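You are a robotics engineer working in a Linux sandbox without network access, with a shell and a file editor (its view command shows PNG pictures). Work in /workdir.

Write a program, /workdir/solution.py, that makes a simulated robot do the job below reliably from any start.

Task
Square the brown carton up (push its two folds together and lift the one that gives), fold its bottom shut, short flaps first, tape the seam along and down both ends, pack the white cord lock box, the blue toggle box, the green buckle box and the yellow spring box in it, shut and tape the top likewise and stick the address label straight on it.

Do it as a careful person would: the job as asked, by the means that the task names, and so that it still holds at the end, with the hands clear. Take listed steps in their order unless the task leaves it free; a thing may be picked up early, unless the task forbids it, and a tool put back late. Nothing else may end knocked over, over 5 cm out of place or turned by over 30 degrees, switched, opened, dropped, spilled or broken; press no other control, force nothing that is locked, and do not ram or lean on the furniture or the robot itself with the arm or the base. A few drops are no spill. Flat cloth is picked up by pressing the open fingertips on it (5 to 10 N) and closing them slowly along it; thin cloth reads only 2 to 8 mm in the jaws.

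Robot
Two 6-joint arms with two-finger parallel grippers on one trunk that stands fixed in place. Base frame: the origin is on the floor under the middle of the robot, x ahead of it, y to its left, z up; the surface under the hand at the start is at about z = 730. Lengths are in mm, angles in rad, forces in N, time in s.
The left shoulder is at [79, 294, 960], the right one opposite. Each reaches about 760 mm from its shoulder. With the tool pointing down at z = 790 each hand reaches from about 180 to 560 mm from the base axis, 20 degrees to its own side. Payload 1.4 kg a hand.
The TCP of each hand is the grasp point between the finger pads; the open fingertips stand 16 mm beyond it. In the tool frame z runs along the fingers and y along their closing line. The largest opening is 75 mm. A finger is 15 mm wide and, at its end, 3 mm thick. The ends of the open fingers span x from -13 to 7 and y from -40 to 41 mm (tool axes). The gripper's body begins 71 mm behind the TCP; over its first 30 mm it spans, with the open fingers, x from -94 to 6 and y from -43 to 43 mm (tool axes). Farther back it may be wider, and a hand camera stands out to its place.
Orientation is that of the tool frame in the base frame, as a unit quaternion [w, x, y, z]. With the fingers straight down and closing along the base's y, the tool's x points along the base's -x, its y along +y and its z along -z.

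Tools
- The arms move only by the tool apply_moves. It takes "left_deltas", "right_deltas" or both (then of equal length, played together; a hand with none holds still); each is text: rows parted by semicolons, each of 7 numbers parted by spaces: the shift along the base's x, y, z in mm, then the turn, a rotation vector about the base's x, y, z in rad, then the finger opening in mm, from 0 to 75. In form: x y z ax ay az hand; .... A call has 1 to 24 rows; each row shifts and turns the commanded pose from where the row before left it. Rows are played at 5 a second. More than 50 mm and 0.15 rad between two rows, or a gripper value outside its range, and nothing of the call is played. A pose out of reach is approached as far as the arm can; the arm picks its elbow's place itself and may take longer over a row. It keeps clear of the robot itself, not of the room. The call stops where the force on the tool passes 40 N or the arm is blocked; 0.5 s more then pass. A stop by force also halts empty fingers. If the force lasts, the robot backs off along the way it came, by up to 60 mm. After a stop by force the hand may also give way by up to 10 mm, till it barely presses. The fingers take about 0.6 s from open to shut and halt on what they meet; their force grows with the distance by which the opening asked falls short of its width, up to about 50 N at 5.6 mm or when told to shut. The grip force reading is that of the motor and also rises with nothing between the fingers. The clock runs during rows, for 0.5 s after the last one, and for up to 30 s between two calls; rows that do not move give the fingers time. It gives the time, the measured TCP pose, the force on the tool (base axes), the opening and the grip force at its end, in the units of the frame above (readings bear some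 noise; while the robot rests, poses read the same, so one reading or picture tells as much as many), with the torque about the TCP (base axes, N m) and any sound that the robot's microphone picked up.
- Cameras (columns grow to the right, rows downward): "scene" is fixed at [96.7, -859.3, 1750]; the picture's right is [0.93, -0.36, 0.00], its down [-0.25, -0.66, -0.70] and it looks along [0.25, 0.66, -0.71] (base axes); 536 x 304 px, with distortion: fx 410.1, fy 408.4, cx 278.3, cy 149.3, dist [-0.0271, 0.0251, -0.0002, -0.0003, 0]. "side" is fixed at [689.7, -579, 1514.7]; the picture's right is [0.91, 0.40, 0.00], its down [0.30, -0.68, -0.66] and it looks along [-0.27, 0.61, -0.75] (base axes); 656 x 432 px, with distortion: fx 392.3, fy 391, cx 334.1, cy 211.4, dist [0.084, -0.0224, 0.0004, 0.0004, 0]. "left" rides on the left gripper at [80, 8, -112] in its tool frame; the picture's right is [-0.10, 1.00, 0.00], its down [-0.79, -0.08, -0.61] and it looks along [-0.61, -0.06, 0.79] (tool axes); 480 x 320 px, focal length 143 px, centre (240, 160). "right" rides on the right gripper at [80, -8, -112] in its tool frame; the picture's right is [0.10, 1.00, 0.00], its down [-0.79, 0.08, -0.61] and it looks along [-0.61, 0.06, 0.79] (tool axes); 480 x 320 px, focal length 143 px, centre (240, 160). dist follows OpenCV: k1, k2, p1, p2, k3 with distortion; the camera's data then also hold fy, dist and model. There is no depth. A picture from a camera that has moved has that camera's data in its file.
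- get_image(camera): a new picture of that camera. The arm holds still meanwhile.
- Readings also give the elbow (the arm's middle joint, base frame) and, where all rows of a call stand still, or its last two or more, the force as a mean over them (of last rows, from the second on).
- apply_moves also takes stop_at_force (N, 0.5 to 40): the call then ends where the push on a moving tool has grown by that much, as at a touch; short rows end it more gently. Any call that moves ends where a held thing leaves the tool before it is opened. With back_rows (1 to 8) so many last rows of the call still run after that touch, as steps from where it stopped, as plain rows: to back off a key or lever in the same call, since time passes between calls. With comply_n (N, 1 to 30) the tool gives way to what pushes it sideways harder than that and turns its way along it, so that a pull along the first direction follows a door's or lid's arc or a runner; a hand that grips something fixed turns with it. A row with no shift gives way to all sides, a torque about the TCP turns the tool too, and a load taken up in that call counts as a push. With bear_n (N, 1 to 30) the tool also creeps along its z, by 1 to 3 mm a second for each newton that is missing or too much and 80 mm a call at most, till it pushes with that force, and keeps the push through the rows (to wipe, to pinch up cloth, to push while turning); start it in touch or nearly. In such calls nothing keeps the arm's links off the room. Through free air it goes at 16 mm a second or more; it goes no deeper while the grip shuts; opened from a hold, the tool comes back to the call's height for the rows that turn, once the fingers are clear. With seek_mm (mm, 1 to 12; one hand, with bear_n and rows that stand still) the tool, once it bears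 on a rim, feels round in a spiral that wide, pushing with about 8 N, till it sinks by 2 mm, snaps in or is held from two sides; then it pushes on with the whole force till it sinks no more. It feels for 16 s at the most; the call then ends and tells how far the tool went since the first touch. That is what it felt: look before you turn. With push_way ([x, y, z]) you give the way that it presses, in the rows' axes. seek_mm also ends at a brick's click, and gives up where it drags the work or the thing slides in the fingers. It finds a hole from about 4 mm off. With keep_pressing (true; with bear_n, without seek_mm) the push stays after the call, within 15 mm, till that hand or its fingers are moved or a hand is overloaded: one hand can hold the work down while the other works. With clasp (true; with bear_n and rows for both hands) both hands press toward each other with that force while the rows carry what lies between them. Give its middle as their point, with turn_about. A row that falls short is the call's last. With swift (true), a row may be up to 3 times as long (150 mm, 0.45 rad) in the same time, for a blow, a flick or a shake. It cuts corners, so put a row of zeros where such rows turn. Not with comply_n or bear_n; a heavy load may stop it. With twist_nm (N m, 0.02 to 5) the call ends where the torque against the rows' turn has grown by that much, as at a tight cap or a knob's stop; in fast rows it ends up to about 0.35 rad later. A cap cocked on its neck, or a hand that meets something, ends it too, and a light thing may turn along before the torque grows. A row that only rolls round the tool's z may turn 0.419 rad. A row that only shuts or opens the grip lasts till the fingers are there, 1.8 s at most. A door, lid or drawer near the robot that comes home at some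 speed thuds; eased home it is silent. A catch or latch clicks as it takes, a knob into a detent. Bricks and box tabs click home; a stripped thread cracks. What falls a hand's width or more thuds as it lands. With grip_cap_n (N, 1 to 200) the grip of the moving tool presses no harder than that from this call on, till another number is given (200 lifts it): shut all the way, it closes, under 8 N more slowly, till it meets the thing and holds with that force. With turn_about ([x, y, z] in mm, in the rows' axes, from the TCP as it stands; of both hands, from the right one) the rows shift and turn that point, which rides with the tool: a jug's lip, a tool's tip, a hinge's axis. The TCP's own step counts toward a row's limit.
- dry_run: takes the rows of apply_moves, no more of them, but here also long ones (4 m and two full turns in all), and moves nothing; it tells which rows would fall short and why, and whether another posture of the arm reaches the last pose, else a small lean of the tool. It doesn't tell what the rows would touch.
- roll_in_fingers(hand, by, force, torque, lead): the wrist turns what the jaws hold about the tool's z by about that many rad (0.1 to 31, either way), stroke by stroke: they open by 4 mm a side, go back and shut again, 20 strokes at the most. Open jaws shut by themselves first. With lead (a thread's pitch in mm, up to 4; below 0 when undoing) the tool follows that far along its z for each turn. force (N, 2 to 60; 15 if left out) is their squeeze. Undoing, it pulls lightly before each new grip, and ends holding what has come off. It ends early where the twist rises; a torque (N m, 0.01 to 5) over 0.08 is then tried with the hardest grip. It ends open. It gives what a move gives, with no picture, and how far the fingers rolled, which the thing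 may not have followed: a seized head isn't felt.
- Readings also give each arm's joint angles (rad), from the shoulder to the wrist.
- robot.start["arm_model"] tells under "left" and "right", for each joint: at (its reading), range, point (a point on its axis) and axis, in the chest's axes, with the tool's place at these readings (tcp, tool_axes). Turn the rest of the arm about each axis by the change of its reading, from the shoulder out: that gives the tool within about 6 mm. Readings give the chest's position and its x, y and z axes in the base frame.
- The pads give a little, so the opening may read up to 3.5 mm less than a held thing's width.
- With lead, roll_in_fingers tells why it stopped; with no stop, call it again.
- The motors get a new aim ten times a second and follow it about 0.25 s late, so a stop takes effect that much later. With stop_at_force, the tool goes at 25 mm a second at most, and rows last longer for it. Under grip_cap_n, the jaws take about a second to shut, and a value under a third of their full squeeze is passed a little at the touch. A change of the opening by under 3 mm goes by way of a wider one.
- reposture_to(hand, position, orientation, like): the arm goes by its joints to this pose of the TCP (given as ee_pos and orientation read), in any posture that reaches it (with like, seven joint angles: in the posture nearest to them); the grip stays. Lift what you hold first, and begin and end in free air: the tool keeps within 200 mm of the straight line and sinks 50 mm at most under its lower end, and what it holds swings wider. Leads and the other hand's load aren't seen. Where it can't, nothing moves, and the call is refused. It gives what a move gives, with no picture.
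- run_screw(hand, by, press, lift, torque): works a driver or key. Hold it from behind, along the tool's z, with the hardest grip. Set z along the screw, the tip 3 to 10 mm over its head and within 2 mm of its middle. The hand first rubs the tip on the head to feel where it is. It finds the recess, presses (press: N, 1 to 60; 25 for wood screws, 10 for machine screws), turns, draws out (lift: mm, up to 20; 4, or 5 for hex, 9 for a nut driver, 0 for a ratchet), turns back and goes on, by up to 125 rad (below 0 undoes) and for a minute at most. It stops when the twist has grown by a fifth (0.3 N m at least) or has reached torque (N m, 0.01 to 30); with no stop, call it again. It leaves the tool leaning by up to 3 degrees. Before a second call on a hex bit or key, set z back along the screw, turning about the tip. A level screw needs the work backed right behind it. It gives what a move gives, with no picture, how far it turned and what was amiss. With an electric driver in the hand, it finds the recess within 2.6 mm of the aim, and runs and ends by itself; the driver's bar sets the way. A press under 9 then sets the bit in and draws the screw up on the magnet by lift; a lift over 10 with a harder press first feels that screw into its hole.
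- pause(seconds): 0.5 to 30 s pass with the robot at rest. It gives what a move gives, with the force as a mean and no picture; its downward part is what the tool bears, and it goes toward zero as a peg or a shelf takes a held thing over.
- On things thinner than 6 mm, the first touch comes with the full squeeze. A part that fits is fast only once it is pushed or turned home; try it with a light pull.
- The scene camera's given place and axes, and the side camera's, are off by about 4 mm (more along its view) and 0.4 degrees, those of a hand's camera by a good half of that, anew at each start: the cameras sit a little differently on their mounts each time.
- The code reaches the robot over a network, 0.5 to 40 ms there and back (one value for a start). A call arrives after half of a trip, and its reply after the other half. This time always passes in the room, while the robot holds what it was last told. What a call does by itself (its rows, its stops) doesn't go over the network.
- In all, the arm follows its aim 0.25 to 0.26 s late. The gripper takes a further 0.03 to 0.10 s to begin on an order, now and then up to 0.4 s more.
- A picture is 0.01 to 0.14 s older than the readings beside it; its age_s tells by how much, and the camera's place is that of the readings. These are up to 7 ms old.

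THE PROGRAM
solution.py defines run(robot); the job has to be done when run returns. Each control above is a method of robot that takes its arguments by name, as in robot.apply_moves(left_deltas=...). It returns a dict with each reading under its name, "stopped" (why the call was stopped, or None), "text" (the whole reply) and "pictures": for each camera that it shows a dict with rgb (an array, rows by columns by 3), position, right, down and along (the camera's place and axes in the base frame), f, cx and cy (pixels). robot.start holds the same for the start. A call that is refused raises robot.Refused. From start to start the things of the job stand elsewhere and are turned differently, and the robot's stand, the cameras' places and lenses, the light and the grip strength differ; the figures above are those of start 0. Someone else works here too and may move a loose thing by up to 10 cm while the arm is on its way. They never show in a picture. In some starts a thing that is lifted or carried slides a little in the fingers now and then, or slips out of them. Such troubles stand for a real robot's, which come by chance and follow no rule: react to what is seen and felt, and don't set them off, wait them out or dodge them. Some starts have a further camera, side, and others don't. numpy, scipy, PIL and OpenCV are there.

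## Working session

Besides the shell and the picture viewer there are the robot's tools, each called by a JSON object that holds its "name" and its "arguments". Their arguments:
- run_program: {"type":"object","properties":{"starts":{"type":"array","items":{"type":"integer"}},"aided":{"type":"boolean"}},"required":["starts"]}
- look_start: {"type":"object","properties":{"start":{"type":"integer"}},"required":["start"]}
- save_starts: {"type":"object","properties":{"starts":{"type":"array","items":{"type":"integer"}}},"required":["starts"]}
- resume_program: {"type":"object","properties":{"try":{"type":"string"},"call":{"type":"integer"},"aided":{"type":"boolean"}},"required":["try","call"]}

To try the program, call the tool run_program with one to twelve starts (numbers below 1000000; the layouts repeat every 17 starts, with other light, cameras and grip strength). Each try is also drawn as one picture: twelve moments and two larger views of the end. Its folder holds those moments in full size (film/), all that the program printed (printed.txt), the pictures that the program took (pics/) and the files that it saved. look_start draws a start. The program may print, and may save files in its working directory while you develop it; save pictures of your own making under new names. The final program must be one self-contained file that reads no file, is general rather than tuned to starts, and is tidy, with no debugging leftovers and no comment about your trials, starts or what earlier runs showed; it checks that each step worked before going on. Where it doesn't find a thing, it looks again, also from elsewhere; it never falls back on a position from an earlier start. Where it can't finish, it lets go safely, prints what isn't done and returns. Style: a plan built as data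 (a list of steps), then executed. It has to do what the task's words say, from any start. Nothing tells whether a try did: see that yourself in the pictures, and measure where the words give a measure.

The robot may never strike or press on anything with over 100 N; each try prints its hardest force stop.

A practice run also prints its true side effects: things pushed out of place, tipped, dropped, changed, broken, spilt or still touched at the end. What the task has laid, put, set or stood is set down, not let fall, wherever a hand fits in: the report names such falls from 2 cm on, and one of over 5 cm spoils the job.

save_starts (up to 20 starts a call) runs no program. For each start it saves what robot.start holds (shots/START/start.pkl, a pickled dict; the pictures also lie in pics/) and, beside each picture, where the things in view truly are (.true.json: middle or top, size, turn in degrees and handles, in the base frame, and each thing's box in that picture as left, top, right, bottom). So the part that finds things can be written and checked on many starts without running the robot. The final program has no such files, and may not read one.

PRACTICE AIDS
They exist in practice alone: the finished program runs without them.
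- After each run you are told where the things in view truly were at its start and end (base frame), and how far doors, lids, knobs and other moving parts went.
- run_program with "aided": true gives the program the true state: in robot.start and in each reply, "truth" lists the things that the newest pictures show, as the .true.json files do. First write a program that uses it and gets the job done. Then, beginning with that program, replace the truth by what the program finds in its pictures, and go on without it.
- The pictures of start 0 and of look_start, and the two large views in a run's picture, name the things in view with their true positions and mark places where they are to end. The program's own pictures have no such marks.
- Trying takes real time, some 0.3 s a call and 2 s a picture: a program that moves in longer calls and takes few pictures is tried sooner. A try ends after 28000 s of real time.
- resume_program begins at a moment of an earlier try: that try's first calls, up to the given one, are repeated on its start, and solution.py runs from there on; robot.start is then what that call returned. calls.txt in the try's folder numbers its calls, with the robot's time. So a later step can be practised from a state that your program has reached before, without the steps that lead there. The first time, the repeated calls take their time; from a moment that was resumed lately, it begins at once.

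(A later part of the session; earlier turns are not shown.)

```bash
cd /workdir && cat src/f_holds.py src/i_plan.py
```

```text
# ---------------------------------------------------------------------------
# Choosing hand poses. Nothing moves here, so work places can be tried out in thought.
# ---------------------------------------------------------------------------

Choice = collections.namedtuple("Choice", "merit poses hand gap")

AT_TIP = shift(3, 0, -TIP)                  # puts the middle of the fingertips at a frame's origin
OWN_END = {"left": 0, "right": 2}           # the short side of the carton that a hand works at
SHORT_FOLD = (-20, 0, 30, 60, 95, 125, 145, 160)
ON_STACK = 95                               # a short flap lies on the boxes
LONG_FOLD = (-14, 0, 15, 30, 45, 60, 75, 90)
SPREAD = (22, 4, -14)                       # bends a long flap outward
SHORT_PUSH, LONG_PUSH, HOLD_PUSH = 4.5, 8, 19    # to fold a flap, and to hold flaps down
AMPLE = 18                                  # merit that needs no bettering
ROLL_DOWN = 0.25                            # the share of a tumble that is made on the table
BRINK = 12                                  # things are kept this far from the table's edge
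TAPING_GRIPS = shift(-54, -17, -4) @ pointing(0, vec(0, 30), 180)    # the leaning one reaches farther
HOVER = shift(z=-60)                        # from a grip back to where the hand waits
BOX_GAP, GUN_GAP, LABEL_GAP = 60, 60, 40    # openings beside these things

# Angle of the short walls and push between the folds, as the flat carton opens.
OPENING = ((0, 7), (6, 10), (6, 16), (7, 22), (9, 26), (13, 26), (19, 20), (30, 11), (45, 7), (60, 5), (74, 4))
STOP_GAP = 7                                # the left fingers stand this far from their fold
OVERBEND = (100, 115, 128, 140)

# Along the seam and layer of each box. They are stacked under the right short flap, which
# can then be held down on them, and leave the left one room to be creased right in.
SLOTS = ((-50, 0), (15, 0), (-58, 1), (2, 1))
LABEL_ASIDE = 32                            # from the seam to the label's middle

# The roller's way: along the seam, above the top, and how far the gun's head swings back.
REACH = END + ROLLER_RADIUS
STROKE = {"over": (-REACH - 25, 25, -3), "before": (-REACH - 20, -52, -3),
          "start": (-REACH, -52, -3), "rise": (-REACH, -8, 0),
          "on": (-HALF_LENGTH + 8, ROLLER_RADIUS, 0), "tacked": (-35, ROLLER_RADIUS, 0),
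          "off": (HALF_LENGTH - 12, ROLLER_RADIUS, -10), "cut": (REACH + 1, -6, -24)}


def touching(poses, normal):
    """Poses whose fingertips' middle is on a surface, moved so that they just touch it."""
    corners = (TIP_CORNERS - TIP_CORNERS.mean(0)) @ np.swapaxes(poses[..., :3, :3], -1, -2)
    return moved(poses, -(corners * normal[..., None, :]).sum(-1).min(-1)[..., None] * normal)


def on_pads(tools, most=0.45):
    """Whether leaning fingers bear down with their pads. Their edges are slippery."""
    return abs(tools[:, 2, 0]) < most


def first_touch(poses, plate, height):
    """The point of the shut fingers that lies deepest in a plate, which faces x and ends at some z."""
    points = carry(inv(plate) @ poses, SHUT_FINGERS)
    deepest = np.where(points[..., 2] < height, points[..., 0], np.inf).argmin(-1)
    return np.take_along_axis(points, deepest[..., None, None], -2)[..., 0, :]


def long_push(carton, side, slope, size):
    return -size * carton.flap(side, np.clip(slope, 25, 90))[:3, 0]


def gun_on(carton, along, above, swing):
    """Pose of the gun with its roller at a place of the stroke."""
    return (carton.pose @ shift(along, 0, TOP + above) @ turn("y", 90 + swing) @ turn("x", -90)
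            @ shift(*-ROLLER))


def roller_push(carton, place):
    """The force that makes the tape stick at a place of the stroke."""
    return 5 * carton.pose[:3, 0] * (place in ("start", "rise")) - 6.5 * Z * (place in ("on", "tacked", "off"))


def tumble_between(carton, goal):
    """The quarter turn about its length, if any, that takes a carton to a goal."""
    return wrap(90 * round(azimuth(carton.pose[2, 1:3]) / 90 - azimuth(goal.pose[2, 1:3]) / 90))


def carton_way(carton, goal):
    """The carton at moments of its way to a goal. From a tumble it lands on an edge and rolls down."""
    tumble, goal = tumble_between(carton, goal), rested(goal)
    landing = goal.at(goal.pose @ turn("x", -ROLL_DOWN * tumble))
    edge = landing.points()[:, 2].argmin()
    landing = rested(landing.at(moved(landing.pose, goal.points()[edge] - landing.points()[edge])))
    aloft = (1 - ROLL_DOWN) * tumble
    way = [carton.at(blend(carton.pose, landing.pose @ turn("x", -aloft), share) @ turn("x", share * aloft))
           for share in np.linspace(0, 1, 5)]
    return [carton] + [rested(moment, 16 if tumble else 5) for moment in way] + [landing, goal]


def clasped_walls(hand, way):
    """The wall that faces a hand, at each moment of the carton's way.

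    The frame is at the point from which the carton hangs as it is to land. It lies a little to one side,
    so that the squeeze keeps the carton from going back toward flat.
    """
    side = max(range(4), key=lambda side: -SIGN[hand] * way[3].wall(side)[1, 0])
    pivot = point_of(inv(way[-1].wall(side)), *way[-1].balance_point() + 14 * Z)
    aside = np.clip(0.8 * way[0].skew + (2.5 if way[0].ends[0] == "bottom" else -2.5), -15, 15) * cos(180 * side)
    return np.array([moment.wall(side) for moment in way]) @ shift(0, *np.clip(pivot[1:], -24, 24) + (aside, 0))


def sliding_way(thing, goal):
    return [thing.at(blend(thing.pose, goal.pose, share)) for share in np.linspace(0, 1, 4)]


def bed_of(carton):
    """Frame on the table under the left fold of the lying carton, x along it."""
    return spot(*point_of(carton.wall(3), y=HALF_LENGTH)[:2], TABLE, yaw_of(carton.pose))


def right_fold(angle):
    """The fold that gives, in the frame of bed_of."""
    radius = 2 * HALF_WIDTH + 5 * sin(angle)
    return shift(-2 * HALF_LENGTH - CARD * sin(angle) - radius * cos(angle), 0, radius * sin(angle) + CARD)


def box_grips(offsets, leans, tilts):
    """Tool poses in a box's frame, across its width, and how awkward each is."""
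    end, offset, lean, tilt = combinations((0, 180), offsets, leans, tilts)
    grips = (turn("z", end) @ shift(offset, 0, 2 - abs(tilt) / 3) @ turn("x", tilt) @ pointing(180, lean)
             @ shift(z=abs(lean) / 5) @ AT_TIP)
    return grips, abs(lean) / 6 + abs(tilt)


def lifting_grips(name, thing):
    """Tool poses in the frame of a box or the gun, from the side that is up, and how awkward each is."""
    face = FACES[(thing.pose @ FACES)[:4 if name == "gun" else 6, 2, 2].argmax()]
    if name == "gun":
        along, end, lean = combinations((-54, -62, -70), (0, 180), range(-40 if thing.askew() else -10, 41, 10))
        return (shift(along, -17) @ face @ shift(z=-4 * abs(face[2, 2])) @ pointing(0, lean, end),
                abs(lean) / 3 - along / 3)
    offsets, tilts = ((0,), (0,)) if thing.askew() else ((0, 15), range(-16, 17, 8))
    grips, cost = box_grips(offsets, range(-20, 51, 10), tilts)
    return face @ shift(z=abs(face[:3, 2]) @ BOX_HALF - BOX_HALF[2]) @ grips, cost


def within_reach(hand, thing):
    return norm(origin(thing.pose - ARM_BASE[hand])[:2]) < 680


def righting(thing, way):
    """A thing after at most a quarter turn toward upright, and how it leans, and how high, when let go for that."""
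    tilt, axis = tilt_of(thing.pose), unit(np.cross(Z, thing.pose[2, :3]))
    if tilt > 135:
        return thing.at(thing.pose @ turn("x", 90 * way)), turn("x", -18 * way), 18
    whole, lean = (twist(np.r_[0, 0, 0, np.radians(angle) * axis]) for angle in (tilt, -35 * (tilt > 45)))
    return thing.at(thing.pose @ whole), lean, 9 * (tilt > 45)


class Planner(Mover):
    taping_grip = TAPING_GRIPS[0]

    def choose(self, hand, poses, gap, cost=0, ceiling=np.inf, **conditions):
        merit = np.minimum(self.merit(hand, poses, gap, **conditions), ceiling)
        best = np.argmax(merit - cost - 50 * (merit <= 0) + self.whim * self.random.random(len(merit)))
        return Choice(merit[best], poses[best], hand, gap)

    def on_carton(self, hand, poses, gap, cost, states, **conditions):
        """The best of poses that touch the carton, which is in given states meanwhile."""
        return self.choose(hand, poses, gap, cost, near=[[state] for state in states],
                           skip=("carton",), **conditions)

    def pick_poses(self, hand, name, grips, gap, cost=0, places=None):
        """A hand over and at a thing, with the same grip at each of some places."""
        places = places or [self.things[name]]
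        poses = [place.pose @ grips @ back for place in places for back in (HOVER, np.eye(4))]
        return self.choose(hand, np.stack(poses, 1), gap, cost, skip=(name, "table"),
                           near=[[self.things["table"], place.solid()] for place in places for _ in range(2)], margin=5)

    def drag_poses(self, hand, name, way, at, directions=range(-90, 91, 15), rolls=(0, 65, -65, 90, -90), gap=0, **conditions):
        """The fingertips at a point of a thing, all along its way over the table."""
        angles = np.array(combinations(directions, (10, 25, 35, 45, 55, 62), rolls))
        direction, lean, roll = angles[:, on_pads(pointing(*angles), 1 if gap else 0.6)]
        tips = np.array([point_of(moment.pose, *at) for moment in way])
        tips = np.vstack([tips[0] + 45 * Z, tips, tips[-1] + 45 * Z])
        poses = touching(shift(*tips.T) @ pointing(direction, lean, roll)[:, None] @ AT_TIP, Z)
        return self.choose(hand, poses, gap, lean / 4, skip=(name, "table"), margin=3,
                           near=[[moment, self.things["table"]] for moment in way[:1] + way], **conditions)

    def sliding_poses(self, way):
        """Both hands on the flat carton, as far apart as they can well be."""
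        beside = None
        for hand in HANDS:
            options = []
            for along, across in ((130, 0), (130, 80), (130, -80), (60, 90), (60, -90)):
                options.append(self.drag_poses(hand, "carton", way, (-SIGN[hand] * along, 2 * CARD, across), beside=beside))
                if options[-1].merit > AMPLE / 2:
                    break
            choice = max(options, key=operator.attrgetter("merit"))
            yield choice
            beside = self.sweep(hand, choice.poses, 0).reshape(len(choice.poses), -1, 4)

    def at_folds(self, hand, carton, angles, tools, gap, above=0, slants=turn("x", vec(0, -10, -20, -30))):
        """Tool poses given in the frame of bed_of, with the first of some slants that does well."""
        carton = carton.at(carton.pose @ shift(STOP_GAP))
        poses = np.stack([bed_of(carton) @ shift(*origin(place)) @ slants @ tool for place, tool in tools], 1)
        lowest = carry(poses, TIP_CORNERS)[..., 2].min(-1)
        poses = moved(poses, np.maximum(TABLE + above - lowest, 0)[..., None] * Z)
        return self.choose(hand, poses, gap, 7 * np.arange(len(slants)), skip=("carton", "table"),
                           near=[[carton.opened(max(angle, 2)), self.things["table"]] for angle in angles])

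    def stop_poses(self, carton, angles):
        """The left fingers over and on the table beside the left fold, as the walls rise.

        The flat carton gives most easily if just a corner of them meets it, level with the crease.
        """
        stations = [(45, angles[0])] + [(0, angle) for angle in angles]
        corner = {} if angles[0] else {"slants": turn("z", vec(22, 35, 48))}
        tools = [(shift(6 if corner else 2.5, 0, z), pointing(0, -max(32, angle - 52), 90) @ AT_TIP)
                 for z, angle in stations]
        return self.at_folds("left", carton, [angle for _, angle in stations], tools, 0, **corner)

    def lift_poses(self, carton):
        """The shut right fingers over, before and against the right fold, as it rises.

        They lean over the carton: it opens only if they bear on the upper edge of the fold.
        """
        angles = [angle for angle, _ in OPENING]
        tools = [(right_fold(angle), pointing(0, -10 - angle / 18, 90)
                  @ shift(0, -3, np.interp(angle, (0, 10, 60), (0, 5, 20))) @ AT_TIP) for angle in angles]
        before = [(moved(tools[0][0], (-22, 0, z)), tools[0][1]) for z in (45, 0)]
        return self.at_folds("right", carton, [0, 0] + angles, before + tools, 0, above=1)

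    def hook_poses(self, carton, angles):
        """The open right fingers over, before and astride the right fold."""
        def hook(depth):
            return pointing(0, 22, 90) @ shift(0, OPEN / 2, depth) @ AT_TIP

        tools = ([(moved(right_fold(angles[0]), (-30, 0, z)), hook(20)) for z in (45, 0)]
                 + [(right_fold(angle), hook(22)) for angle in angles]
                 + [(right_fold(angle), hook(28)) for angle in OVERBEND])
        return self.at_folds("right", carton, [angles[0]] * 2 + [*angles, *OVERBEND], tools, OPEN)

    def squaring_poses(self, carton):
        yield self.lift_poses(carton)
        yield self.stop_poses(carton, (0, OPENING[-1][0]))
        yield self.stop_poses(carton, (22, OVERBEND[0]))
        yield self.hook_poses(carton, (22, 60))

    def packing_poses(self, carton, number, name=None, box=None):
        """The left hand over and at a box, if one is given, and on its way down into the carton."""
        along, layer = SLOTS[number]
        grips, cost = box_grips((14, 26), (0, 8, 16), (0,))
        k, tilt, pitch, across = combinations(range(len(grips)), (0, 6, 12), (10, 25), (0, 10))
        grips, cost = grips[k.astype(int)], cost[k.astype(int)] + tilt / 4 + across / 10
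        height = -SHORT_HINGE + CARD / 2 + (2 * layer + 1) * BOX_HALF[2]
        drop = np.maximum(4 + BOX_HALF[1] * sin(tilt), 0 if layer else 11)
        slot = carton.pose @ shift(along, across, height + drop) @ turn("z", 90)
        rise = LONG_HINGE + FLAP + 45 - height
        poses = [moved(slot, share * rise * Z) @ turn("x", tilt) @ turn("y", share ** 2 * pitch) @ grips
                 for share in (1, 0.7, 0.35, 0)]
        poses = [pose @ inv(grips) @ turn("z", 180 * (grips[:, 0, 0] < 0)) @ grips for pose in poses]
        near = [[carton]] * len(poses)
        if box:
            poses = [box.pose @ grips @ HOVER, box.pose @ grips] + poses
            near = [[self.things["table"], carton]] * 2 + near
        return self.choose("left", np.stack(poses, 1), BOX_GAP + 4, cost, near=near, margin=3,
                           skip=("carton", "table", name))

    def label_poses(self, carton, skip=()):
        """One hand at the feeder and on the carton with the label, the other pressing it on, and its place there."""
        label, options = self.things["label"], []
        veer, first, lean, roll, facing, side = combinations(range(-60, 61, 15), (44, 52, 60, 68), (62, 68), (90, -90),
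                                                             (0, 180), (1, -1))
        taking, laying = (shift(-LABEL_THIRD - 1) @ pointing(veer, angle, roll) @ AT_TIP for angle in (first, lean))
< truncated lines 267-296 >
... 0,
                              abs(slant - 38) / 4 + 6 * behind, way[:1] + way + way[-1:])

    def straddle_poses(self, carton, **conditions):
        """Open left fingers above and on the two long flaps, ahead of the gun."""
        lean, swing, roll, along = combinations(range(10, 61, 10), range(-45, 46, 9), (0, 180), (45, 70))
        poses = touching(carton.pose @ shift(along, 0, TOP) @ pointing(180 + swing, lean, roll) @ AT_TIP, Z)
        return self.on_carton("left", np.stack([moved(poses, 70 * Z), poses], 1), OPEN,
                              abs(swing) / 3 + abs(lean - 35) / 10 + along / 8,
                              [carton.shut()] * 2, pushes=np.outer((0, -HOLD_PUSH), Z), **conditions)

    def stroke_poses(self, carton, gun):
        """The right hand's poses along the stroke, for a gun held as given."""
        poses = np.array([gun_on(carton, *place) for place in STROKE.values()]) @ inv(gun.pose)
        pushes = np.array([roller_push(carton, place) for place in STROKE])
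        return self.on_carton("right", poses[None], 22, 0, [carton.shut()] * len(poses), held=gun,
                              pushes=pushes, at=point_of(gun.pose, *ROLLER))

    def sweep(self, hand, poses, gap, held=None):
        """All the balls of an arm at some poses."""
        arm = self.arms[hand]
        return arm.balls(arm.solve(poses)[0], gap, held).reshape(-1, 4)

    def taping_poses(self, carton):
        """The stroke, and the hold on both flaps while it starts."""
        gun = self.arms["right"].held or make_gun().at(inv(self.taping_grip))
        stroke = self.stroke_poses(carton, gun)
        yield stroke
        yield self.straddle_poses(carton, beside=self.sweep("right", stroke.poses[[2, 5]], 22, gun) + vec(0, 0, 0, 20))

    def push_poses(self, hand, carton, side):
        """Fingers that push a long flap shut from outside.

        Best they lean over its edge: then they bear down from the start and do not tip the carton.
        """
        direction, lean, roll = combinations(range(0, 360, 20), (15, 25, 35, 45, 55), range(0, 360, 30))
        flaps = np.array([carton.flap(side, angle) @ shift(CARD / 2) for angle in LONG_FOLD])
        points = origin(flaps @ shift(z=np.interp(LONG_FOLD, (15, 60), (60, 54))))
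        tips = touching(shift(*points.T) @ pointing(direction, lean, roll)[:, None] @ AT_TIP, flaps[:, :3, 0])
        touch = first_touch(tips, flaps, FLAP)
        poses = moved(tips, -touch[..., :1] * flaps[:, :3, 0] - touch[:, 1:2, 1:2] / 2 * flaps[0, :3, 1])
        edge_on = abs(tips[:, 1, :3, 0] @ flaps[1, :3, 0]) > 0.9
        cost = self.awkwardness(hand, carton, direction) + abs(touch[:, 1, 0] + 12) / 1.2 + 6 * edge_on
        pushes = np.array([long_push(carton, side, angle + 12, (LONG_PUSH + 4) * (angle >= 0)) for angle in LONG_FOLD])
        return self.on_carton(hand, poses, 0, cost,
                              [carton.folded({side: max(angle, 0)}) for angle in LONG_FOLD], pushes=pushes)

    def backing_poses(self, hand, carton, side, **conditions):
        """A fingertip before and against a long wall, just under its crease."""
        direction, lean, roll = combinations(range(0, 360, 20), (15, 25, 35, 45, 55), range(0, 360, 30))
        wall = carton.wall(side) @ shift(CARD / 2, 0, LONG_HINGE - 14)
        tips = shift(*origin(wall)) @ pointing(direction, lean, roll) @ AT_TIP
        offsets = vec(20, 0)[:, None] * X - first_touch(tips, wall, 14)[:, None] * vec(1, 1, 0)
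        poses = moved(tips[:, None], offsets @ wall[:3, :3].T)
        return self.on_carton(hand, poses, 0, self.awkwardness(hand, carton, direction),
                              [carton.folding(4 - side)] * 2, pushes=np.outer((0, -LONG_PUSH), wall[:3, 0]), **conditions)

    def spread_poses(self, carton, sides):
        """For each hand, a fingertip above, inside and against one of the long flaps, which it bends outward."""
        veer, lean, roll = combinations(range(-30, 31, 10), (35, 42, 50), range(0, 360, 30))
        beside = None
        for hand, side in zip(HANDS, sides):
            flaps = np.array([carton.flap(side, angle) for angle in SPREAD]) @ turn("z", 180) @ shift(CARD / 2)
            tools = pointing(yaw_of(carton.wall(OWN_END[hand])) + 180 + veer, lean, roll)
            tips = shift(*origin(flaps @ shift(z=60)).T) @ tools[:, None] @ AT_TIP
            poses = moved(tips, -first_touch(tips, flaps, FLAP)[..., :1] * flaps[:, :3, 0])
            choice = self.on_carton(hand, np.concatenate([moved(poses[:, :1], 45 * Z), poses], 1), 0,
                                    abs(veer) / 10 + lean / 10, [carton] * 4, beside=beside)
            yield choice
            beside = self.sweep(hand, choice.poses, 0)

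    def awkwardness(self, hand, carton, direction):
        """A cost for a hand that does not come from its own end of the carton."""
        return abs(wrap(direction + 180 - yaw_of(carton.wall(OWN_END[hand])))) / 15

    def short_flap_poses(self, hand, carton, most=180):
        """A fingertip that folds a short flap in, with the palm between the long flaps.

        The more upright the fingers end, the farther they bend it.
        """
        side, angles = OWN_END[hand], np.minimum(SHORT_FOLD, most)
        first, last, aside, roll = combinations((25, 35, 45), (2, 8, 14), (-12, -6, 0, 6, 12), (90, -90))
        poses = []
        for angle in angles:
            lean = last + (first - last) * np.interp(angle, (0, 95, 150), (1, 0.53, 0))
            tool = carton.wall(side) @ turn("x", aside) @ pointing(180, lean, roll)
            across = carton.wall(side)[:3, 1]
            centring = np.clip(-(tool[:, :3, :3] @ vec(-40, 0, -85)) @ across, -42, 42)
            tool[:, :3, 3] = point_of(carton.flap(side, np.minimum(angle, 162 - last)), 4, 0, 55) + centring[:, None] * across
            poses.append(tool @ AT_TIP)
        states = [carton.folded({side: max(angle, 0) if angle < 130 else np.nan}) for angle in angles]
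        return self.on_carton(hand, np.stack(poses, 1), 0, abs(aside) / 3 + (45 - first) / 5 + last / 2, states,
                              ceiling=np.interp(last, (2, 8, 14), (30, 8, 5)))

    def press_poses(self, hand, carton, places, height=TOP, repeats=(0,), **conditions):
        """A fingertip above and on the top, at one of some places (along, across), repeated at steps along the seam."""
        *angles, k = combinations(range(0, 360, 30), (10, 25, 40, 52), range(0, 360, 30), range(len(places)))
        tools = pointing(*angles) @ AT_TIP
        tools, k = tools[on_pads(tools)], k[on_pads(tools)]
        along, across = np.array(places, float)[k.astype(int)].T
        poses = [touching(carton.pose @ shift(along + step, across, height) @ tools, Z) for step in repeats]
        return self.on_carton(hand, np.stack([moved(poses[0], 50 * Z), *poses], 1), 0, k, [carton] * (1 + len(poses)),
                              pushes=np.outer([0] + [-15] * len(poses), Z), **conditions)

    def long_flap_poses(self, carton, side, packed=False):
        """The hand that pushes a long flap shut, its poses, and those of the other hand.

        The other hand backs the opposite wall or, on the boxes, holds the short flap down.
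        """
        carton, options = carton.folded(dict.fromkeys(SHORT_SIDES, 90)), []
        for hand in ("left",) if packed else ("right", "left")[::int(sin(90 * side))]:
            push = self.push_poses(hand, carton, side)
            beside = self.sweep(hand, push.poses[[1, -1]], 0)
            if packed:
                hold = self.press_poses("right", carton.folded({2: ON_STACK}).folding(side),
                                        [(-62, -across * sin(90 * side)) for across in (26, 38)],
                                        SHORT_HINGE - 8, beside=beside)
            else:
                hold = self.backing_poses(OTHER[hand], carton, 4 - side, beside=beside)
            options.append((hand, push, hold))
            if min(push.merit, hold.merit) > AMPLE:
                break
        return max(options, key=lambda option: min(option[1].merit, option[2].merit))

    def folding_poses(self, carton, packed):
        """All that it still takes to shut the upper flaps."""
        if carton.flaps[0, SHORT_SIDES].min() < FOLDED:
            carton = carton.folded(dict.fromkeys(range(4), 0))
            yield self.short_flap_poses("left", carton)
            yield self.short_flap_poses("right", carton, ON_STACK if packed else 180)
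        if carton.flaps[0, FAR] < FOLDED:
            yield from self.long_flap_poses(carton, FAR, packed)[1:]
        if carton.flaps[0, NEAR] < FOLDED:
            yield from self.long_flap_poses(carton.folded({FAR: 53}), NEAR)[1:]

    def filling_poses(self, carton):
        """All that packing the carton and shutting it on the boxes takes."""
        for number in range(len(BOXES) - 1):
            yield self.packing_poses(carton, number)
        yield from self.folding_poses(carton, True)

    def turning_poses(self, carton, motion):
        """A clasp that gives the carton a turn in its own frame."""
        for hand in HANDS:
            yield self.clasp_poses(hand, carton_way(carton, carton.at(carton.pose @ motion)))

    def footing(self, thing, skip, room=0):
        """What a thing on the table has to spare (mm) from the edge and, beyond some room, from the others."""
        inside = (TABLE_HALF - abs(carry(inv(self.things["table"].pose), thing.feet())[:, :2])).min()
        return min(inside - BRINK, block_distance(thing.points(), self.obstacles(skip + ("table",))).min() - 8 - room)

    def headroom(self, name, thing):
        """What a thing has to spare (mm) as it is lifted straight up."""
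        return block_distance(thing.points() + vec(60, 120)[:, None, None] * Z, self.obstacles((name,))).min()

    def best_place(self, places, needs, least=0):
        """The first of some places where all needs are amply met, or else the best."""
        best, most = None, least
        for count, place in enumerate(itertools.islice(places, 60 if least else 500)):
            merit = np.inf
            for choice in needs(place):
                merit = min(merit, choice.merit)
                if merit <= most:
                    break
            if merit > most:
                best, most = place, merit
            if best and most > AMPLE * (1 - count / 70):
                break
        return best

    def free_places(self, name, thing, ideal, yaws, spread=(180, 270), room=0):
        """A thing at free places of the table, those near an ideal (x, y, yaw) first."""
        level = inv(spot(*origin(thing.pose)[:2], 0, yaw_of(thing.pose))) @ rested(thing).pose
        x, y, yaw = combinations(range(-spread[0], spread[0] + 1, 30), range(-spread[1], spread[1] + 1, 45), yaws)
        poses, table = spot(ideal[0] + x, ideal[1] + y, 0, yaw) @ level, self.things["table"].pose
        spare = carry(inv(table) @ poses @ inv(thing.pose), thing.feet())[..., 0].min(-1) + TABLE_HALF[0] - BRINK
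        order = np.argsort(norm(np.c_[x, 0.6 * y, 3 * (yaw - ideal[2])], axis=1) + np.interp(spare, (0, 30), (70, 0)))
        poses = moved(poses, np.clip(1 - spare, 0, 35)[:, None] * table[:3, 0])[order]
        on_table = (abs(origin(inv(table) @ poses)[:, :2]) < TABLE_HALF).all(1)
        for place in map(thing.at, poses[on_table & (block_distance(origin(poses), self.obstacles((name, "table"))) > 40)]):
            if self.footing(place, (name,), room) > 0:
                yield place


# ---------------------------------------------------------------------------
# The plan
# ---------------------------------------------------------------------------

# A step brings the carton to its station, does its action and makes its check.
# If that goes wrong, it is tried again with other poses.
Step = collections.namedtuple("Step", "what station action check", defaults=(None,))
call = operator.methodcaller
TRIES = 6


def shutting(end, station, packed):
    """The steps that fold an end of the carton shut and tape it."""
    return [
        Step(f"fold the short {end} flaps", station, call("fold_short_flaps", packed), call("is_folded", *SHORT_SIDES)),
        Step(f"fold the far {end} flap", station, call("fold_long_flap", FAR, packed), call("is_folded", FAR)),
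        Step(f"fold the near {end} flap", station, call("fold_long_flap", NEAR, False), call("is_folded", NEAR)),
        Step("lay the tape gun ready", ASIDE, call("lay_gun_ready")),
        Step(f"tape the {end} from one end", TAPING, call("tape"), call("has_strips", 1)),
        Step("turn the carton round", HALF_TURNED, call("move_carton", TURNED), call("is_turned")),
        Step(f"tape the {end} from the other end", TAPING, call("tape"), call("has_strips", 2)),
    ]


PLAN = [
    Step("find the things", None, call("get_ready")),
    Step("open the flat carton", SQUARING, call("open_carton"), call("is_open", 12)),
    Step("square the carton up", None, call("overbend_carton"), call("is_open", 82)),
    Step("stand the carton bottom up", None, call("tumble", FOLDING, "bottom"), call("stands", "bottom")),
    *shutting("bottom", FOLDING, packed=False),
    Step("lay the carton on its side", TUMBLING, call("tumble", TUMBLING, "top"), call("stands", None, "top")),
    Step("stand the carton top up", None, call("tumble", FILLING, "top"), call("stands", "top")),
    *[Step(f"pack box {count} of 4", FILLING, call("pack"), call("is_packed", count)) for count in (1, 2, 3, 4)],
    *shutting("top", CLOSING, packed=True),
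    Step("stick the address label on", LABELLING, call("stick_label"), call("is_labelled")),
    Step("press the address label down", None, call("smooth_label")),
    Step("put the tape gun back", None, call("return_gun")),
    Step("take the hands away and see the label lie straight", None, call("stand_clear"), call("label_is_straight")),
]


def perform(job, step):
    """Do a step of the plan. Tells whether it worked."""
    job.begin_step()
    for tries in range(TRIES):
        try:
            job.set_down()
            if tries and step.check and step.check(job):
                return True
            if step.station and not any(arm.held for arm in job.arms.values()):
                job.place_carton(step.station)
            step.action(job)
            if not step.check or step.check(job):
                return True
            raise Trouble("not yet as it should be")
        except Exception as trouble:
            print(f"{step.what}: {trouble}")
            job.think_again(trouble)
                job.recover()
    return False


def run(robot):
    job = Job(robot)
    for number, step in enumerate(PLAN):
        if not perform(job, step):
                job.set_down(SMALL_THINGS)
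            print("Not done:", "; ".join(later.what for later in PLAN[number:]))
            return
    print("The carton is packed, taped and labelled.")
```

```bash
cd /workdir && sed -n 305,428p src/h_steps.py
```

```text
                    if found:
                        way, choices = found
                        self.make_room(names, way, choices)
                        if np.greater(apart(way[-1].pose, carton.pose), (12, 4)).any():
                            (self.drag if flat else self.clasp)("carton", way, list(holds(way)))
                        return
        raise Trouble("no place to work on the carton")

    def tumble(self, station, end):
        """Give the carton a quarter turn about its length, toward having a given end up."""
        carton = self.see("carton")
        rises = carton.at(carton.pose @ turn("x", -90)).tidied().upper_end() == end
        self.move_carton(station, -90 if rises else 90)

    def drag(self, name, way, choices):
        """Slide a thing over the table, under shut fingertips or pinched between open ones."""
        poses, gap = dict(zip([choice.hand for choice in choices], self.approach(name, *choices))), choices[0].gap
        push = Z * (0 if gap else -8)
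        self.move({hand: [Aim(poses[hand][1], gap), Aim(poses[hand][1], 0, push)] for hand in poses}, SLOW, dwell=3)
        self.things[name] = way[-1]
        self.move({hand: [Aim(pose, 0, push + SLIDING * unit(origin(pose - before)))
                          for before, pose in zip(poses[hand][1:], poses[hand][2:-1])] for hand in poses}, SLOW)
        self.move({hand: [Aim(self.arms[hand].pose()), Aim(self.arms[hand].pose(), gap)] for hand in poses}, SLOW, dwell=3)
        self.nudge(dict.fromkeys(poses, 45 * Z))

    def pull_nearer(self, name):
        """Slide a thing that cannot be lifted where it lies toward the middle of the arm's reach."""
        thing, (hand, gap, *_) = self.things[name], HANDLING[name]
        inward = (origin(ARM_BASE[hand]) - origin(thing.pose))[:2]
        home = azimuth(inward * (norm(inward) - 400))
        ways = [sliding_way(thing, thing.at(moved(thing.pose, length * heading(home + aside))))
                for length in (130, 90, 50) for aside in (0, 20, -20, 40, -40, 60, -60)]

        def hold(way):
            if name != "gun":
                behind = -0.4 * unit(origin(inv(thing.pose) @ way[-1].pose))
                return self.drag_poses(hand, name, way, BOX_HALF * (thing.pose[2, :3] + behind))
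            pinch = self.drag_poses(hand, name, way, HANDLE_END, [yaw_of(thing.pose)], [0], gap)
            if pinch.merit > 0 and not thing.askew():
                return pinch
            return self.drag_poses(hand, name, way, ROLL + vec(ROLL_RADIUS, ROLL_RADIUS, 24) * thing.pose[2, :3])

        way = max(ways, key=lambda way: min(8, hold(way).merit, *(self.footing(moment, (name,)) for moment in way[1:])))
        self.drag(name, way, [hold(way)])
        self.see(name)

    def clasp(self, name, way, choices):
        """Carry the carton between the two hands."""
        carton, poses = way[0], dict(zip(HANDS, self.approach(name, *choices)))
        squeeze = 5 + 1.3 * carton.weight
        paths = {}
        for hand in HANDS:
            bearing = [0] + [carton.weight / 2] * (len(way) - 3) + [0, 0]
            paths[hand] = [Aim(pose, 0, lift * Z - squeeze * wall[:3, 0])
                           for pose, wall, lift in zip(poses[hand][1:], clasped_walls(hand, way), bearing)]
        self.move({hand: [Aim(poses[hand][1])] + paths[hand][:2] for hand in HANDS}, SLOW)
        self.move({hand: paths[hand][2:-2] for hand in HANDS}, 12)
        self.things["carton"] = way[-1].tidied()
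        self.move({hand: [*paths[hand][-2:], Aim(poses[hand][-2]), Aim(poses[hand][-1])] for hand in HANDS}, SLOW)

    # -- Squaring up ---------------------------------------------------------

    def diagonal(self, carton, angle):
        """The direction from the right fold to the left one."""
        return bed_of(carton)[:3, :3] @ unit(-origin(right_fold(angle)))

    def open_carton(self):
        """Push the two folds together and lift the right one."""
        carton = self.see("carton")
        angles = [angle for angle, _ in OPENING]
        left, right = self.approach("carton", self.stop_poses(carton, angles), self.lift_poses(carton))
        carton = self.things["carton"]
        pushes = [push * self.diagonal(carton, angle) for angle, push in OPENING]
        paths = {"left": [Aim(pose, 0, -0.8 * push * vec(1, 1, 0) - 6 * Z) for pose, push in zip(left[1:], pushes)],
                 "right": [Aim(pose, 0, push + min(angle / 6, 3) * Z)
                           for pose, push, angle in zip(right[2:], pushes, angles)]}
        self.set_stop(left, [Aim(pose) for pose in right[:2]])
        for k in range(len(OPENING)):
            self.move({hand: paths[hand][k:k + 1] for hand in HANDS}, SLOW, dwell=2)
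            self.peek("opening")
            gave = self.lag("right") @ carton.pose[:3, 0] < 22
            if not gave:
                break
        self.wait(6)
        self.move({"left": [Aim(left[k + 1], 0, -3 * Z)],
                   "right": [Aim(pose) for pose in right[k + 2:-5 if gave else 1:-1]]}, SLOW)
        self.things["carton"] = carton.opened(25 if gave else 2)
        along = carton.pose[:3, 0]
        self.nudge({"left": 10 * along + 15 * Z, "right": -25 * along}, SLOW)
        self.nudge({"left": 30 * Z, "right": 50 * Z})

    def set_stop(self, poses, right):
        """Stand the left fingers on the table, while the right hand goes through some aims."""
        self.move({"left": [Aim(poses[0]), Aim(moved(poses[1], 20 * Z))], "right": right[:1]}, SLOW, dwell=1)
        self.settle("left")
        self.move({"left": [Aim(poses[1]), Aim(poses[1], 0, -6 * Z)], "right": right[1:]}, SLOW, dwell=1)

    def overbend_carton(self):
        """Take the risen fold well past square, so that it springs back to square."""
        carton = self.see("carton")
        angles = np.linspace(carton.skew + 90, OVERBEND[0], 6)
        left, right = self.approach("carton", self.stop_poses(carton, angles), self.hook_poses(carton, angles))
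        along = carton.pose[:3, 0]
        self.set_stop(left, [Aim(pose, OPEN) for pose in right[:2]])
        self.move({"left": [Aim(pose, 0, -3 * along - 5 * Z) for pose in left[1:]],
                   "right": [Aim(pose, OPEN, 2 * along) for pose in right[2:-len(OVERBEND)]]}, SLOW)
        self.peek("hooked")
        bearing = [Aim(pose, OPEN, -4 * Z, vec(0, OPEN / 2, TIP)) for pose in right[-len(OVERBEND):]]
        self.move({"right": bearing[:1], "left": [Aim(left[-1])]}, SLOW)
        self.nudge({"left": 25 * along + 15 * Z}, SLOW)
        self.things["carton"] = carton.opened(OVERBEND[0])
        self.park("left")
        self.peek("left off")
        self.move({"right": bearing[1:]}, SLOW)
        self.wait(3)
        self.peek("over")
        self.move({"right": [Aim(aim.pose, OPEN) for aim in bearing[-2::-1]]}, SLOW)
        self.nudge({"right": 60 * Z})
        self.things["carton"] = carton.opened(90)

    # -- Folding -------------------------------------------------------------

    def spread_long_flaps(self):
        """Bend the long flaps a little outward. If one leans in, the short flaps catch on it."""
```

```bash
cd /workdir && cat src/g_sight.py; cat tools/sv.py
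```

```text
# ---------------------------------------------------------------------------
# Looking
# ---------------------------------------------------------------------------

# How far an arm may differ from its model: its base, its joints' zeros and its camera's mount.
ARM_SPREAD = np.r_[12, 4, 4, 0.01, 0.02, 0.01, 0.006, 0.012, 0.012, 0.05, 0.05, 0.05, 2.3, 2.3, 2.3, [0.004] * 3]
SCENE_SPREAD = np.r_[5, 5, 9, [0.008] * 3]
SMALL_THINGS = {**{name: make_box(name.split()[0]) for name in BOXES}, "gun": make_gun(), "label": make_label()}
HELD_SPREAD = vec(9, 1.5, 9, 0.02, 0.15, 0.04)                  # of a thing between the fingers
TAPE_CONTRAST = 0.05                                            # log of red / green, against the card
WIDE, CLOSE = (28, 20, 13, 8, 5, 3), (8, 5, 3, 3)               # pixels searched in the rounds of a fit


def camera_pose(picture):
    pose = shift(*picture["position"])
    pose[:3, :3] = Rotation.from_matrix(np.c_[picture["right"], picture["down"], picture["along"]]).as_matrix()
    return pose


def weight_of(sighting):
    return sighting.found - 1.5 * sighting.missed


def trust(sighting):
    """Like its weight, but so that one of which nothing shows comes last."""
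    return sighting.found ** 4 / (sighting.found + sighting.missed + 1) ** 3


def better(sighting, others):
    """The best of some sightings, if it is plainly better than the one at hand."""
    return max([other for other in others if weight_of(other) > weight_of(sighting) + 18 and other.found > other.missed
                and other.missed * sighting.found <= 0.7 * sighting.missed * other.found] + [sighting], key=weight_of)


def clear(sighting, share=0.6):
    return sighting.found >= max(8, share * (sighting.found + sighting.missed)) and sighting.doubt < 5


class Watcher(Planner):
    def __init__(self, robot):
        super().__init__(robot)
        given = {name: camera_pose(picture) for name, picture in robot.start["pictures"].items()}
        self.cameras = {hand: Camera(inv(self.read_pose(hand)) @ given[hand], self.arms[hand]) for hand in HANDS}
        self.cameras["scene"] = Camera(given["scene"])
        self.views = {name: self.view_of(name, robot.start["pictures"][name]) for name in self.cameras}

    def note(self, reply):
        super().note(reply)
        self.views, self.seen = {}, set()   # the pictures taken and the things seen since the last move

    def view_of(self, name, picture):
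        balls = [arm.balls(arm.angles(), self.opening(hand)) for hand, arm in self.arms.items()]
        return View(picture, self.cameras[name], np.vstack(balls))

    def view(self, name):
        if not self.views:
            self.wait(0.5)
        if name not in self.views:
            self.views[name] = self.view_of(name, self.robot.get_image(camera=name)["pictures"][name])
        return self.views[name]

    def others(self, skip):
        """The things that may hide some named ones."""
        return ([thing for name, thing in self.things.items() if name not in (*skip, "table", "room")]
                + [arm.held.at(arm.pose() @ arm.held.pose) for hand, arm in self.arms.items()
                   if arm.held and hand not in skip])

    def screens(self, skip):
        return [b for thing in self.others(skip) for b in thing.blocks()]

    def views_of(self, thing):
        """Pictures from those cameras that point at a thing."""
        def points_at(camera):
            return not camera.arm or unit(origin(inv(camera.arm.pose() @ camera.mount) @ thing.pose))[2] > 0.4

        return [self.view(name) for name, camera in self.cameras.items() if points_at(camera)]

    def track(self, name, thing, views):
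        """Fit a thing that is about where it is thought to be. The outline of another one does not count."""
        others = self.others((name, "feeder") if name == "label" else (name,))
        sighting, = fit(views, lambda values: [thing.varied(values)], thing.spread(), others)
        taken = [b for other in others if not other.shaken for b in other.solid().blocks()]
        return sighting if block_distance(origin(sighting.thing.pose), taken) > 0 else sighting._replace(found=0)

    def search(self, name, thing, chart, allowed):
        """The best sighting of a thing in some cells of a chart."""
        turns = range(-180, 180, 10) if name == "gun" else range(-90, 90, 10)
        return max((self.track(name, place, chart.views) for place in chart.search(thing, turns, allowed)), key=trust)

    def record(self, name, thing):
        self.things[name] = thing.tidied()
        if name == "label":
            self.things["feeder"] = make_feeder(thing.pose)
        if name == "table":
            self.things["room"] = make_room(thing.pose)

    def on_table(self, chart, margin=0):
        """Which cells of a chart lie on the table."""
        if "table" not in self.things:
            return norm(chart.cells - (500, 0), axis=1) < 600
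        local = carry(inv(self.things["table"].pose), np.pad(chart.cells, ((0, 0), (0, 1))))
        return (abs(local[:, :2]) < np.subtract(TABLE_HALF, margin)).all(1)

    # -- At the start --------------------------------------------------------

    def calibrate(self, views, reaches):
        """Fit the arms' errors, the cameras' places and the known things to the pictures, all at once."""
        names = [name for name, thing in self.things.items() if thing.looks()]
        things = [self.things[name] for name in names]
        spreads = [ARM_SPREAD, ARM_SPREAD, SCENE_SPREAD] + [thing.spread() for thing in things]

        def build(values):
            parts = np.split(values, np.cumsum([len(spread) for spread in spreads])[:-1])
            self.errors = np.concatenate(parts[:3])
            for camera, errors in zip(self.cameras.values(), parts):
                camera.mount = camera.given @ twist(errors[-6:])
                if camera.arm:
                    camera.arm.base, camera.arm.offset = ARM_BASE[camera.arm.hand] @ twist(errors), errors[6:12]
            return [thing.varied(part) for thing, part in zip(things, parts[3:])]

        sightings = fit(views, build, np.concatenate(spreads), self.others(names), reaches, self.errors)
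        for name, sighting in zip(names, sightings):
            self.record(name, sighting.thing)
        for arm in self.arms.values():
            arm.aim = arm.aim._replace(pose=arm.pose())
        return sightings

    def first_look(self):
        """Find the large things from where the robot starts, so that the arms can move safely."""
        views, self.errors = [self.view(name) for name in self.cameras], []

        def trial(name, place, before):
            self.things, self.errors = {**before[0], name: place}, before[1]
            sightings = self.calibrate(views, WIDE if name == "carton" else WIDE[2:])
            return sum(map(weight_of, sightings)), self.things, self.errors

        self.things = {}
        for name, thing, turns, margin in (("carton", make_flat_carton(), range(0, 180, 6), 0),
                                           ("table", make_table(), range(-72, 73, 4), 0),
                                           ("stand", make_stand(), range(-90, 91, 6), 130)):
            places = [place for chart in (Chart(views[-1:]), Chart(views))
                      for place in chart.search(thing, turns, self.on_table(chart, margin), 2)]
            before = self.things, self.errors
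            _, self.things, self.errors = max((trial(name, place, before) for place in places), key=lambda t: t[0])
            self.calibrate(views, CLOSE)
        return views

    def look_round(self, views):
        """Two more views: of what has been seen least, from postures unlike the earlier ones."""
        margins = {"table": 100, "stand": vec(30, 100, 30), "room": 25}
        self.unknown = padded(ROBOT_BODY, 20) + [b for name, margin in margins.items()
                                                 for b in padded(self.things[name].blocks(), margin)]
        targets = carry(self.things["table"].pose, np.transpose(combinations((-220, -70), range(-390, 391, 130), (0,))))
        cover = sum(view.locate(targets)[1] / norm(targets - origin(view.pose), axis=1) ** 2 for view in views)
        for hand, arm in self.arms.items():
            options = (self.outlooks(hand, targets[k], (290, 370), tuple(self.things)) for k in np.argsort(cover))
            poses = np.concatenate([arm.aim.pose[None], *itertools.islice(filter(len, options), 4)])
            before = np.array([view.angles for view in views if view.camera.arm is arm])
            steps = norm((arm.solve(poses)[0][:, None] - before) * vec(1.5, 1.5, 1, 1, 1.2, 0.6), axis=-1)
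            novelty = np.minimum(steps.min(1), 0.5 + 0.25 * len(before))
            self.visit(hand, poses, 0.2 * steps[:, -1] - novelty)
        self.unknown = []
        return [self.view(hand) for hand in HANDS]

    def take_stock(self, views):
        """Improve the calibration, and search the table for the things that are not yet found."""
        self.calibrate(views, WIDE[1:])
        chart, stand, carton = Chart(views), self.things["stand"], self.things["carton"]
        for name, places in (("stand", [stand.at(stand.pose @ shift(y=y)) for y in range(-150, 151, 50)]),
                             ("carton", [carton, *chart.search(carton, range(0, 180, 6), self.on_table(chart), 2)])):
            self.record(name, max((self.track(name, place, views) for place in places), key=weight_of).thing)
        for name, thing in SMALL_THINGS.items():
            if name not in self.things:
                sighting = self.search(name, thing, chart, self.on_table(chart))
                if clear(sighting) and sighting.found > 40:
                    self.record(name, sighting.thing)

    def survey(self):
        """Look round till all things are found and it is known how far the arms are off."""
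        views = self.first_look()
        for rounds in (3, 4, 3, 3):
            for _ in range(rounds):
                views += self.look_round(views)
            views.append(self.view("scene"))
            self.take_stock(views)
            missing = [name for name in SMALL_THINGS if name not in self.things]
            if len(views) > 15 and not missing:
                self.calibrate(views, CLOSE)
                return
        raise Trouble("not found: " + ", ".join(missing))

    # -- During the job ------------------------------------------------------

    def outlooks(self, hand, target, distances, skip):
        """Free tool poses from which a hand's camera has a point well in view."""
        direction, lean, roll, below, distance = combinations(range(-120, 121, 30), (12, 28, 44), range(0, 360, 30),
                                                              (12, 25, 38), distances)
        eyes = shift(*target) @ pointing(direction, lean, roll) @ shift(z=-distance)
        poses = eyes @ turn("y", below) @ shift(*-origin(self.cameras[hand].mount))
        poses = poses[free_length(target, -eyes[:, :3, 2], padded(ROBOT_BODY, 30) + self.screens(skip)) > distance]
        other = self.standing_balls(OTHER[hand]) + vec(0, 0, 0, 25)
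        return poses[self.merit(hand, poses[:, None], OPEN, beside=other) > 20]

    def visit(self, hand, poses, cost):
        """Go to the cheapest of some poses to which there is a way."""
        for k in np.argsort(cost)[:9:3]:
            with contextlib.suppress(NoWay):
                return self.travel(hand, poses[k], OPEN)

    def glances(self, name, face=Z, at=(0, 0, 0)):
        """Sets of views of a point of a thing: first from where the hands are, then from new places before a face."""
        views = self.views_of(self.things[name])
        yield views
        for hand in 2 * sorted(HANDS, key=lambda hand: apart(self.things[name].pose, ARM_BASE[hand])[0]):
            arm, target = self.arms[hand], point_of(self.things[name].pose, *at)
            if arm.held or arm.aim.force.any():
                continue
            poses = self.outlooks(hand, target, (270, 340, 430), (name, "feeder"))
            ways = unit(origin(poses @ self.cameras[hand].mount) - target)
            poses, ways = poses[ways @ face > 0.35], ways[ways @ face > 0.35]
            if len(poses):
                likeness = (ways @ np.transpose([unit(origin(view.pose) - target) for view in views])).max(1)
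                self.visit(hand, poses, 900 * np.maximum(likeness, 0.85) + norm(origin(poses) - target, axis=1)
                           + norm((arm.solve(poses)[0] - arm.angles()) * LEVERS, axis=1) / 4)
                views = views[:-1] + [self.view(hand), self.view("scene")]
                yield views[-5:]

    def sighting(self, name, thing, views, attitudes=(), radius=180):
        """The best fit for a thing: as it is thought to be, else in another state, else at another place."""
        best = self.track(name, thing, views)
        for _ in range(2):
            if best.missed > 10:
                best = better(best, [self.track(name, other, views) for other in best.thing.variants()])
        if best.missed > 0.3 * best.found or radius > 200 or thing.shaken and attitudes:
            chart = Chart(views, self.screens((name, "feeder")), origin(thing.pose)[:2], radius + 170)
            near = (chart.distances < radius) & self.on_table(chart)
            found = (self.search(name, guess, chart, near) for guess in (thing, *attitudes))
            if thing.shaken and attitudes:
                return max(best, *found, key=lambda other: trust(other) * (1 + other.thing.pose[2, 2] / 10))
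            for other in found:
                best = better(best, [other])
                if clear(best, 0.75):
                    break
        return best

    def see(self, name):
        """Where and how a thing is now. One that is shaken, or not found as it was, is looked at from several sides."""
        thing, sure = self.things[name], 0
        if name in self.seen:
            return thing
        for count, views in enumerate(self.glances(name)):
            sighting = self.sighting(name, thing, views, thing.attitudes(), 180 + 300 * (count // 2) * (not sure))
            if thing.shaken:
                sighting = better(self.track(name, sighting.thing.settled(), views), [sighting])
            self.peek("see", name, sighting, views)
            if clear(sighting, 0.7 if count < 2 else 0.55):
                self.record(name, sighting.thing)
                thing, sure = self.things[name].at(self.things[name].pose, shaken=thing.shaken), sure + 1
                if sure > thing.shaken:
                    break
            elif count and sighting.missed > sighting.found:
                thing = thing.at(thing.pose, shaken=True)
        if not sure:
            raise Trouble(f"the {name} is not to be seen")
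        self.seen.add(name)
        return self.things[name]

    def has_moved(self, name):
        """Whether the pictures at hand show that a thing has left its place. It then counts as shaken."""
        thing = self.things[name]
        sighting = self.sighting(name, thing, list(self.views.values()))
        if clear(sighting) and apart(thing.pose, sighting.thing.pose)[0] > 22:
            thing = sighting.thing
        elif thing.shaken or sighting.missed < 2 * sighting.found + 20:
            return False
        self.peek("moved", name, sighting, list(self.views.values()))
        self.things[name] = thing.at(thing.pose, shaken=True)
        return True

    def confirm(self, name):
        """Look at a thing from where the hands are: it may have been moved while they came."""
        thing = self.things[name]
        views = self.views_of(thing)
        sighting = self.sighting(name, thing, views)
        self.peek("confirm", name, sighting, views)
        if sighting.missed > sighting.found + 5:
            raise Trouble(f"the {name} is no longer where it was")
        if clear(sighting):
            self.record(name, sighting.thing)
        return self.things[name]

    def see_held(self, hand):
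        """Find how a thing sits between the fingers."""
        arm = self.arms[hand]
        for _ in range(3):
            self.wait(0.5)
            tool, held = arm.pose(), arm.held
            views = self.views_of(held.at(tool))
            best = max((fit(views, lambda values: [held.at(tool @ twist(values) @ held.pose)], HELD_SPREAD,
                            self.others((hand,)), start=vec(0, 0, 0, 0, swivel), slack=0.3)[0]
                        for swivel in (0, -0.2, 0.2)), key=weight_of)
            self.peek("held", hand, best, views)
            if best.found > 2 * best.missed:
                break
        if best.missed > best.found + 5:
            raise Trouble(f"the {held.name} has slid in the fingers")
        arm.held = held.at(inv(tool) @ best.thing.pose)

    def tape_shows(self):
        """Whether tape runs up the right end of the carton and on past the middle of the seam."""
        carton = self.see("carton")
        track = np.array([(-END, 0, TOP - depth) for depth in (34, 15)] + [(x, 0, TOP) for x in range(-101, 30, 18)])
        normals = np.where(track[:, 2:] < TOP, -carton.pose[:3, 0], Z)
        points = carry(carton.pose, track + vec(-12, 12, -45, 45)[:, None, None] * Y)
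        evidence = np.full(len(track), np.nan)
        for views in self.glances("carton", -carton.pose[:3, 0], (-END, 0, TOP)):
            for view in views:
                pixels, seen = view.locate(points.reshape(-1, 3), self.screens(("carton",)))
                seen = seen.reshape(4, -1).all(0) & ((unit(origin(view.pose) - points[0]) * normals).sum(1) > 0.3)
                rgb = np.log(sample(view.rgb, pixels.reshape(4, -1, 2), cv2.INTER_LINEAR) + 4.0)
                contrast = vec(0.5, 0.5, -0.5, -0.5) @ (rgb[..., 0] - rgb[..., 1])
                evidence[seen] = np.fmax(evidence, contrast)[seen]
            self.peek("tape", "carton", evidence, views)
            if (evidence > TAPE_CONTRAST).all():
                break
        return (evidence > TAPE_CONTRAST).mean() > 0.5 and not (evidence < TAPE_CONTRAST).any()
import sys; sys.path[:0]=['/workdir','/workdir/tools']
from dev import *
from lay import start,truth
from mont import mont
GUN={0:(415,-349,-5),1:(526,-357,0),2:(757,26,48),4:(476,-457,0),5:(528,-370,-7),6:(524,-484,2),9:(440,-411,-19),12:(377,-407,0)}
ST=[0,1,2,4,5,6,7,9,10,12,13,15]
def load(i): return pickle.load(open(f'/workdir/runs/076_start{i}/survey.pk','rb'))
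def true(i):
    T=truth(i%17); T.update(truth(i%17+17)); o={n:(*T[n]['centre'][:2],T[n]['yaw']) for n in BOXES}
    o['label']=(*T['address label']['centre'][:2],T['address label']['yaw']+90); c=true_carton(T); o['carton']=(*origin(c.pose)[:2],yaw_of(c.pose))
    if i in GUN: o['gun']=GUN[i]
    return o
def err(t,g): return '%3.0f%3.0f%3.0f'%(*(origin(t.pose)[:2]-g[:2]),wrap(yaw_of(t.pose)-g[2],180))
if __name__=='__main__':
  for i in map(int,sys.argv[1:]) if sys.argv[1:] else ST:
    m,V=load(i); G=true(i); t0=time.time()
    for n in (10,16):
        m.dbg=[]; m.take_stock(V[:n])
        print(i,n,'|'.join(err(m.things[k],G[k]) if k in m.things else '    -    ' for k in G),' '.join('%d/%d'%(s.found,s.missed) for s in m.dbg),'%.0fs'%(time.time()-t0))
```

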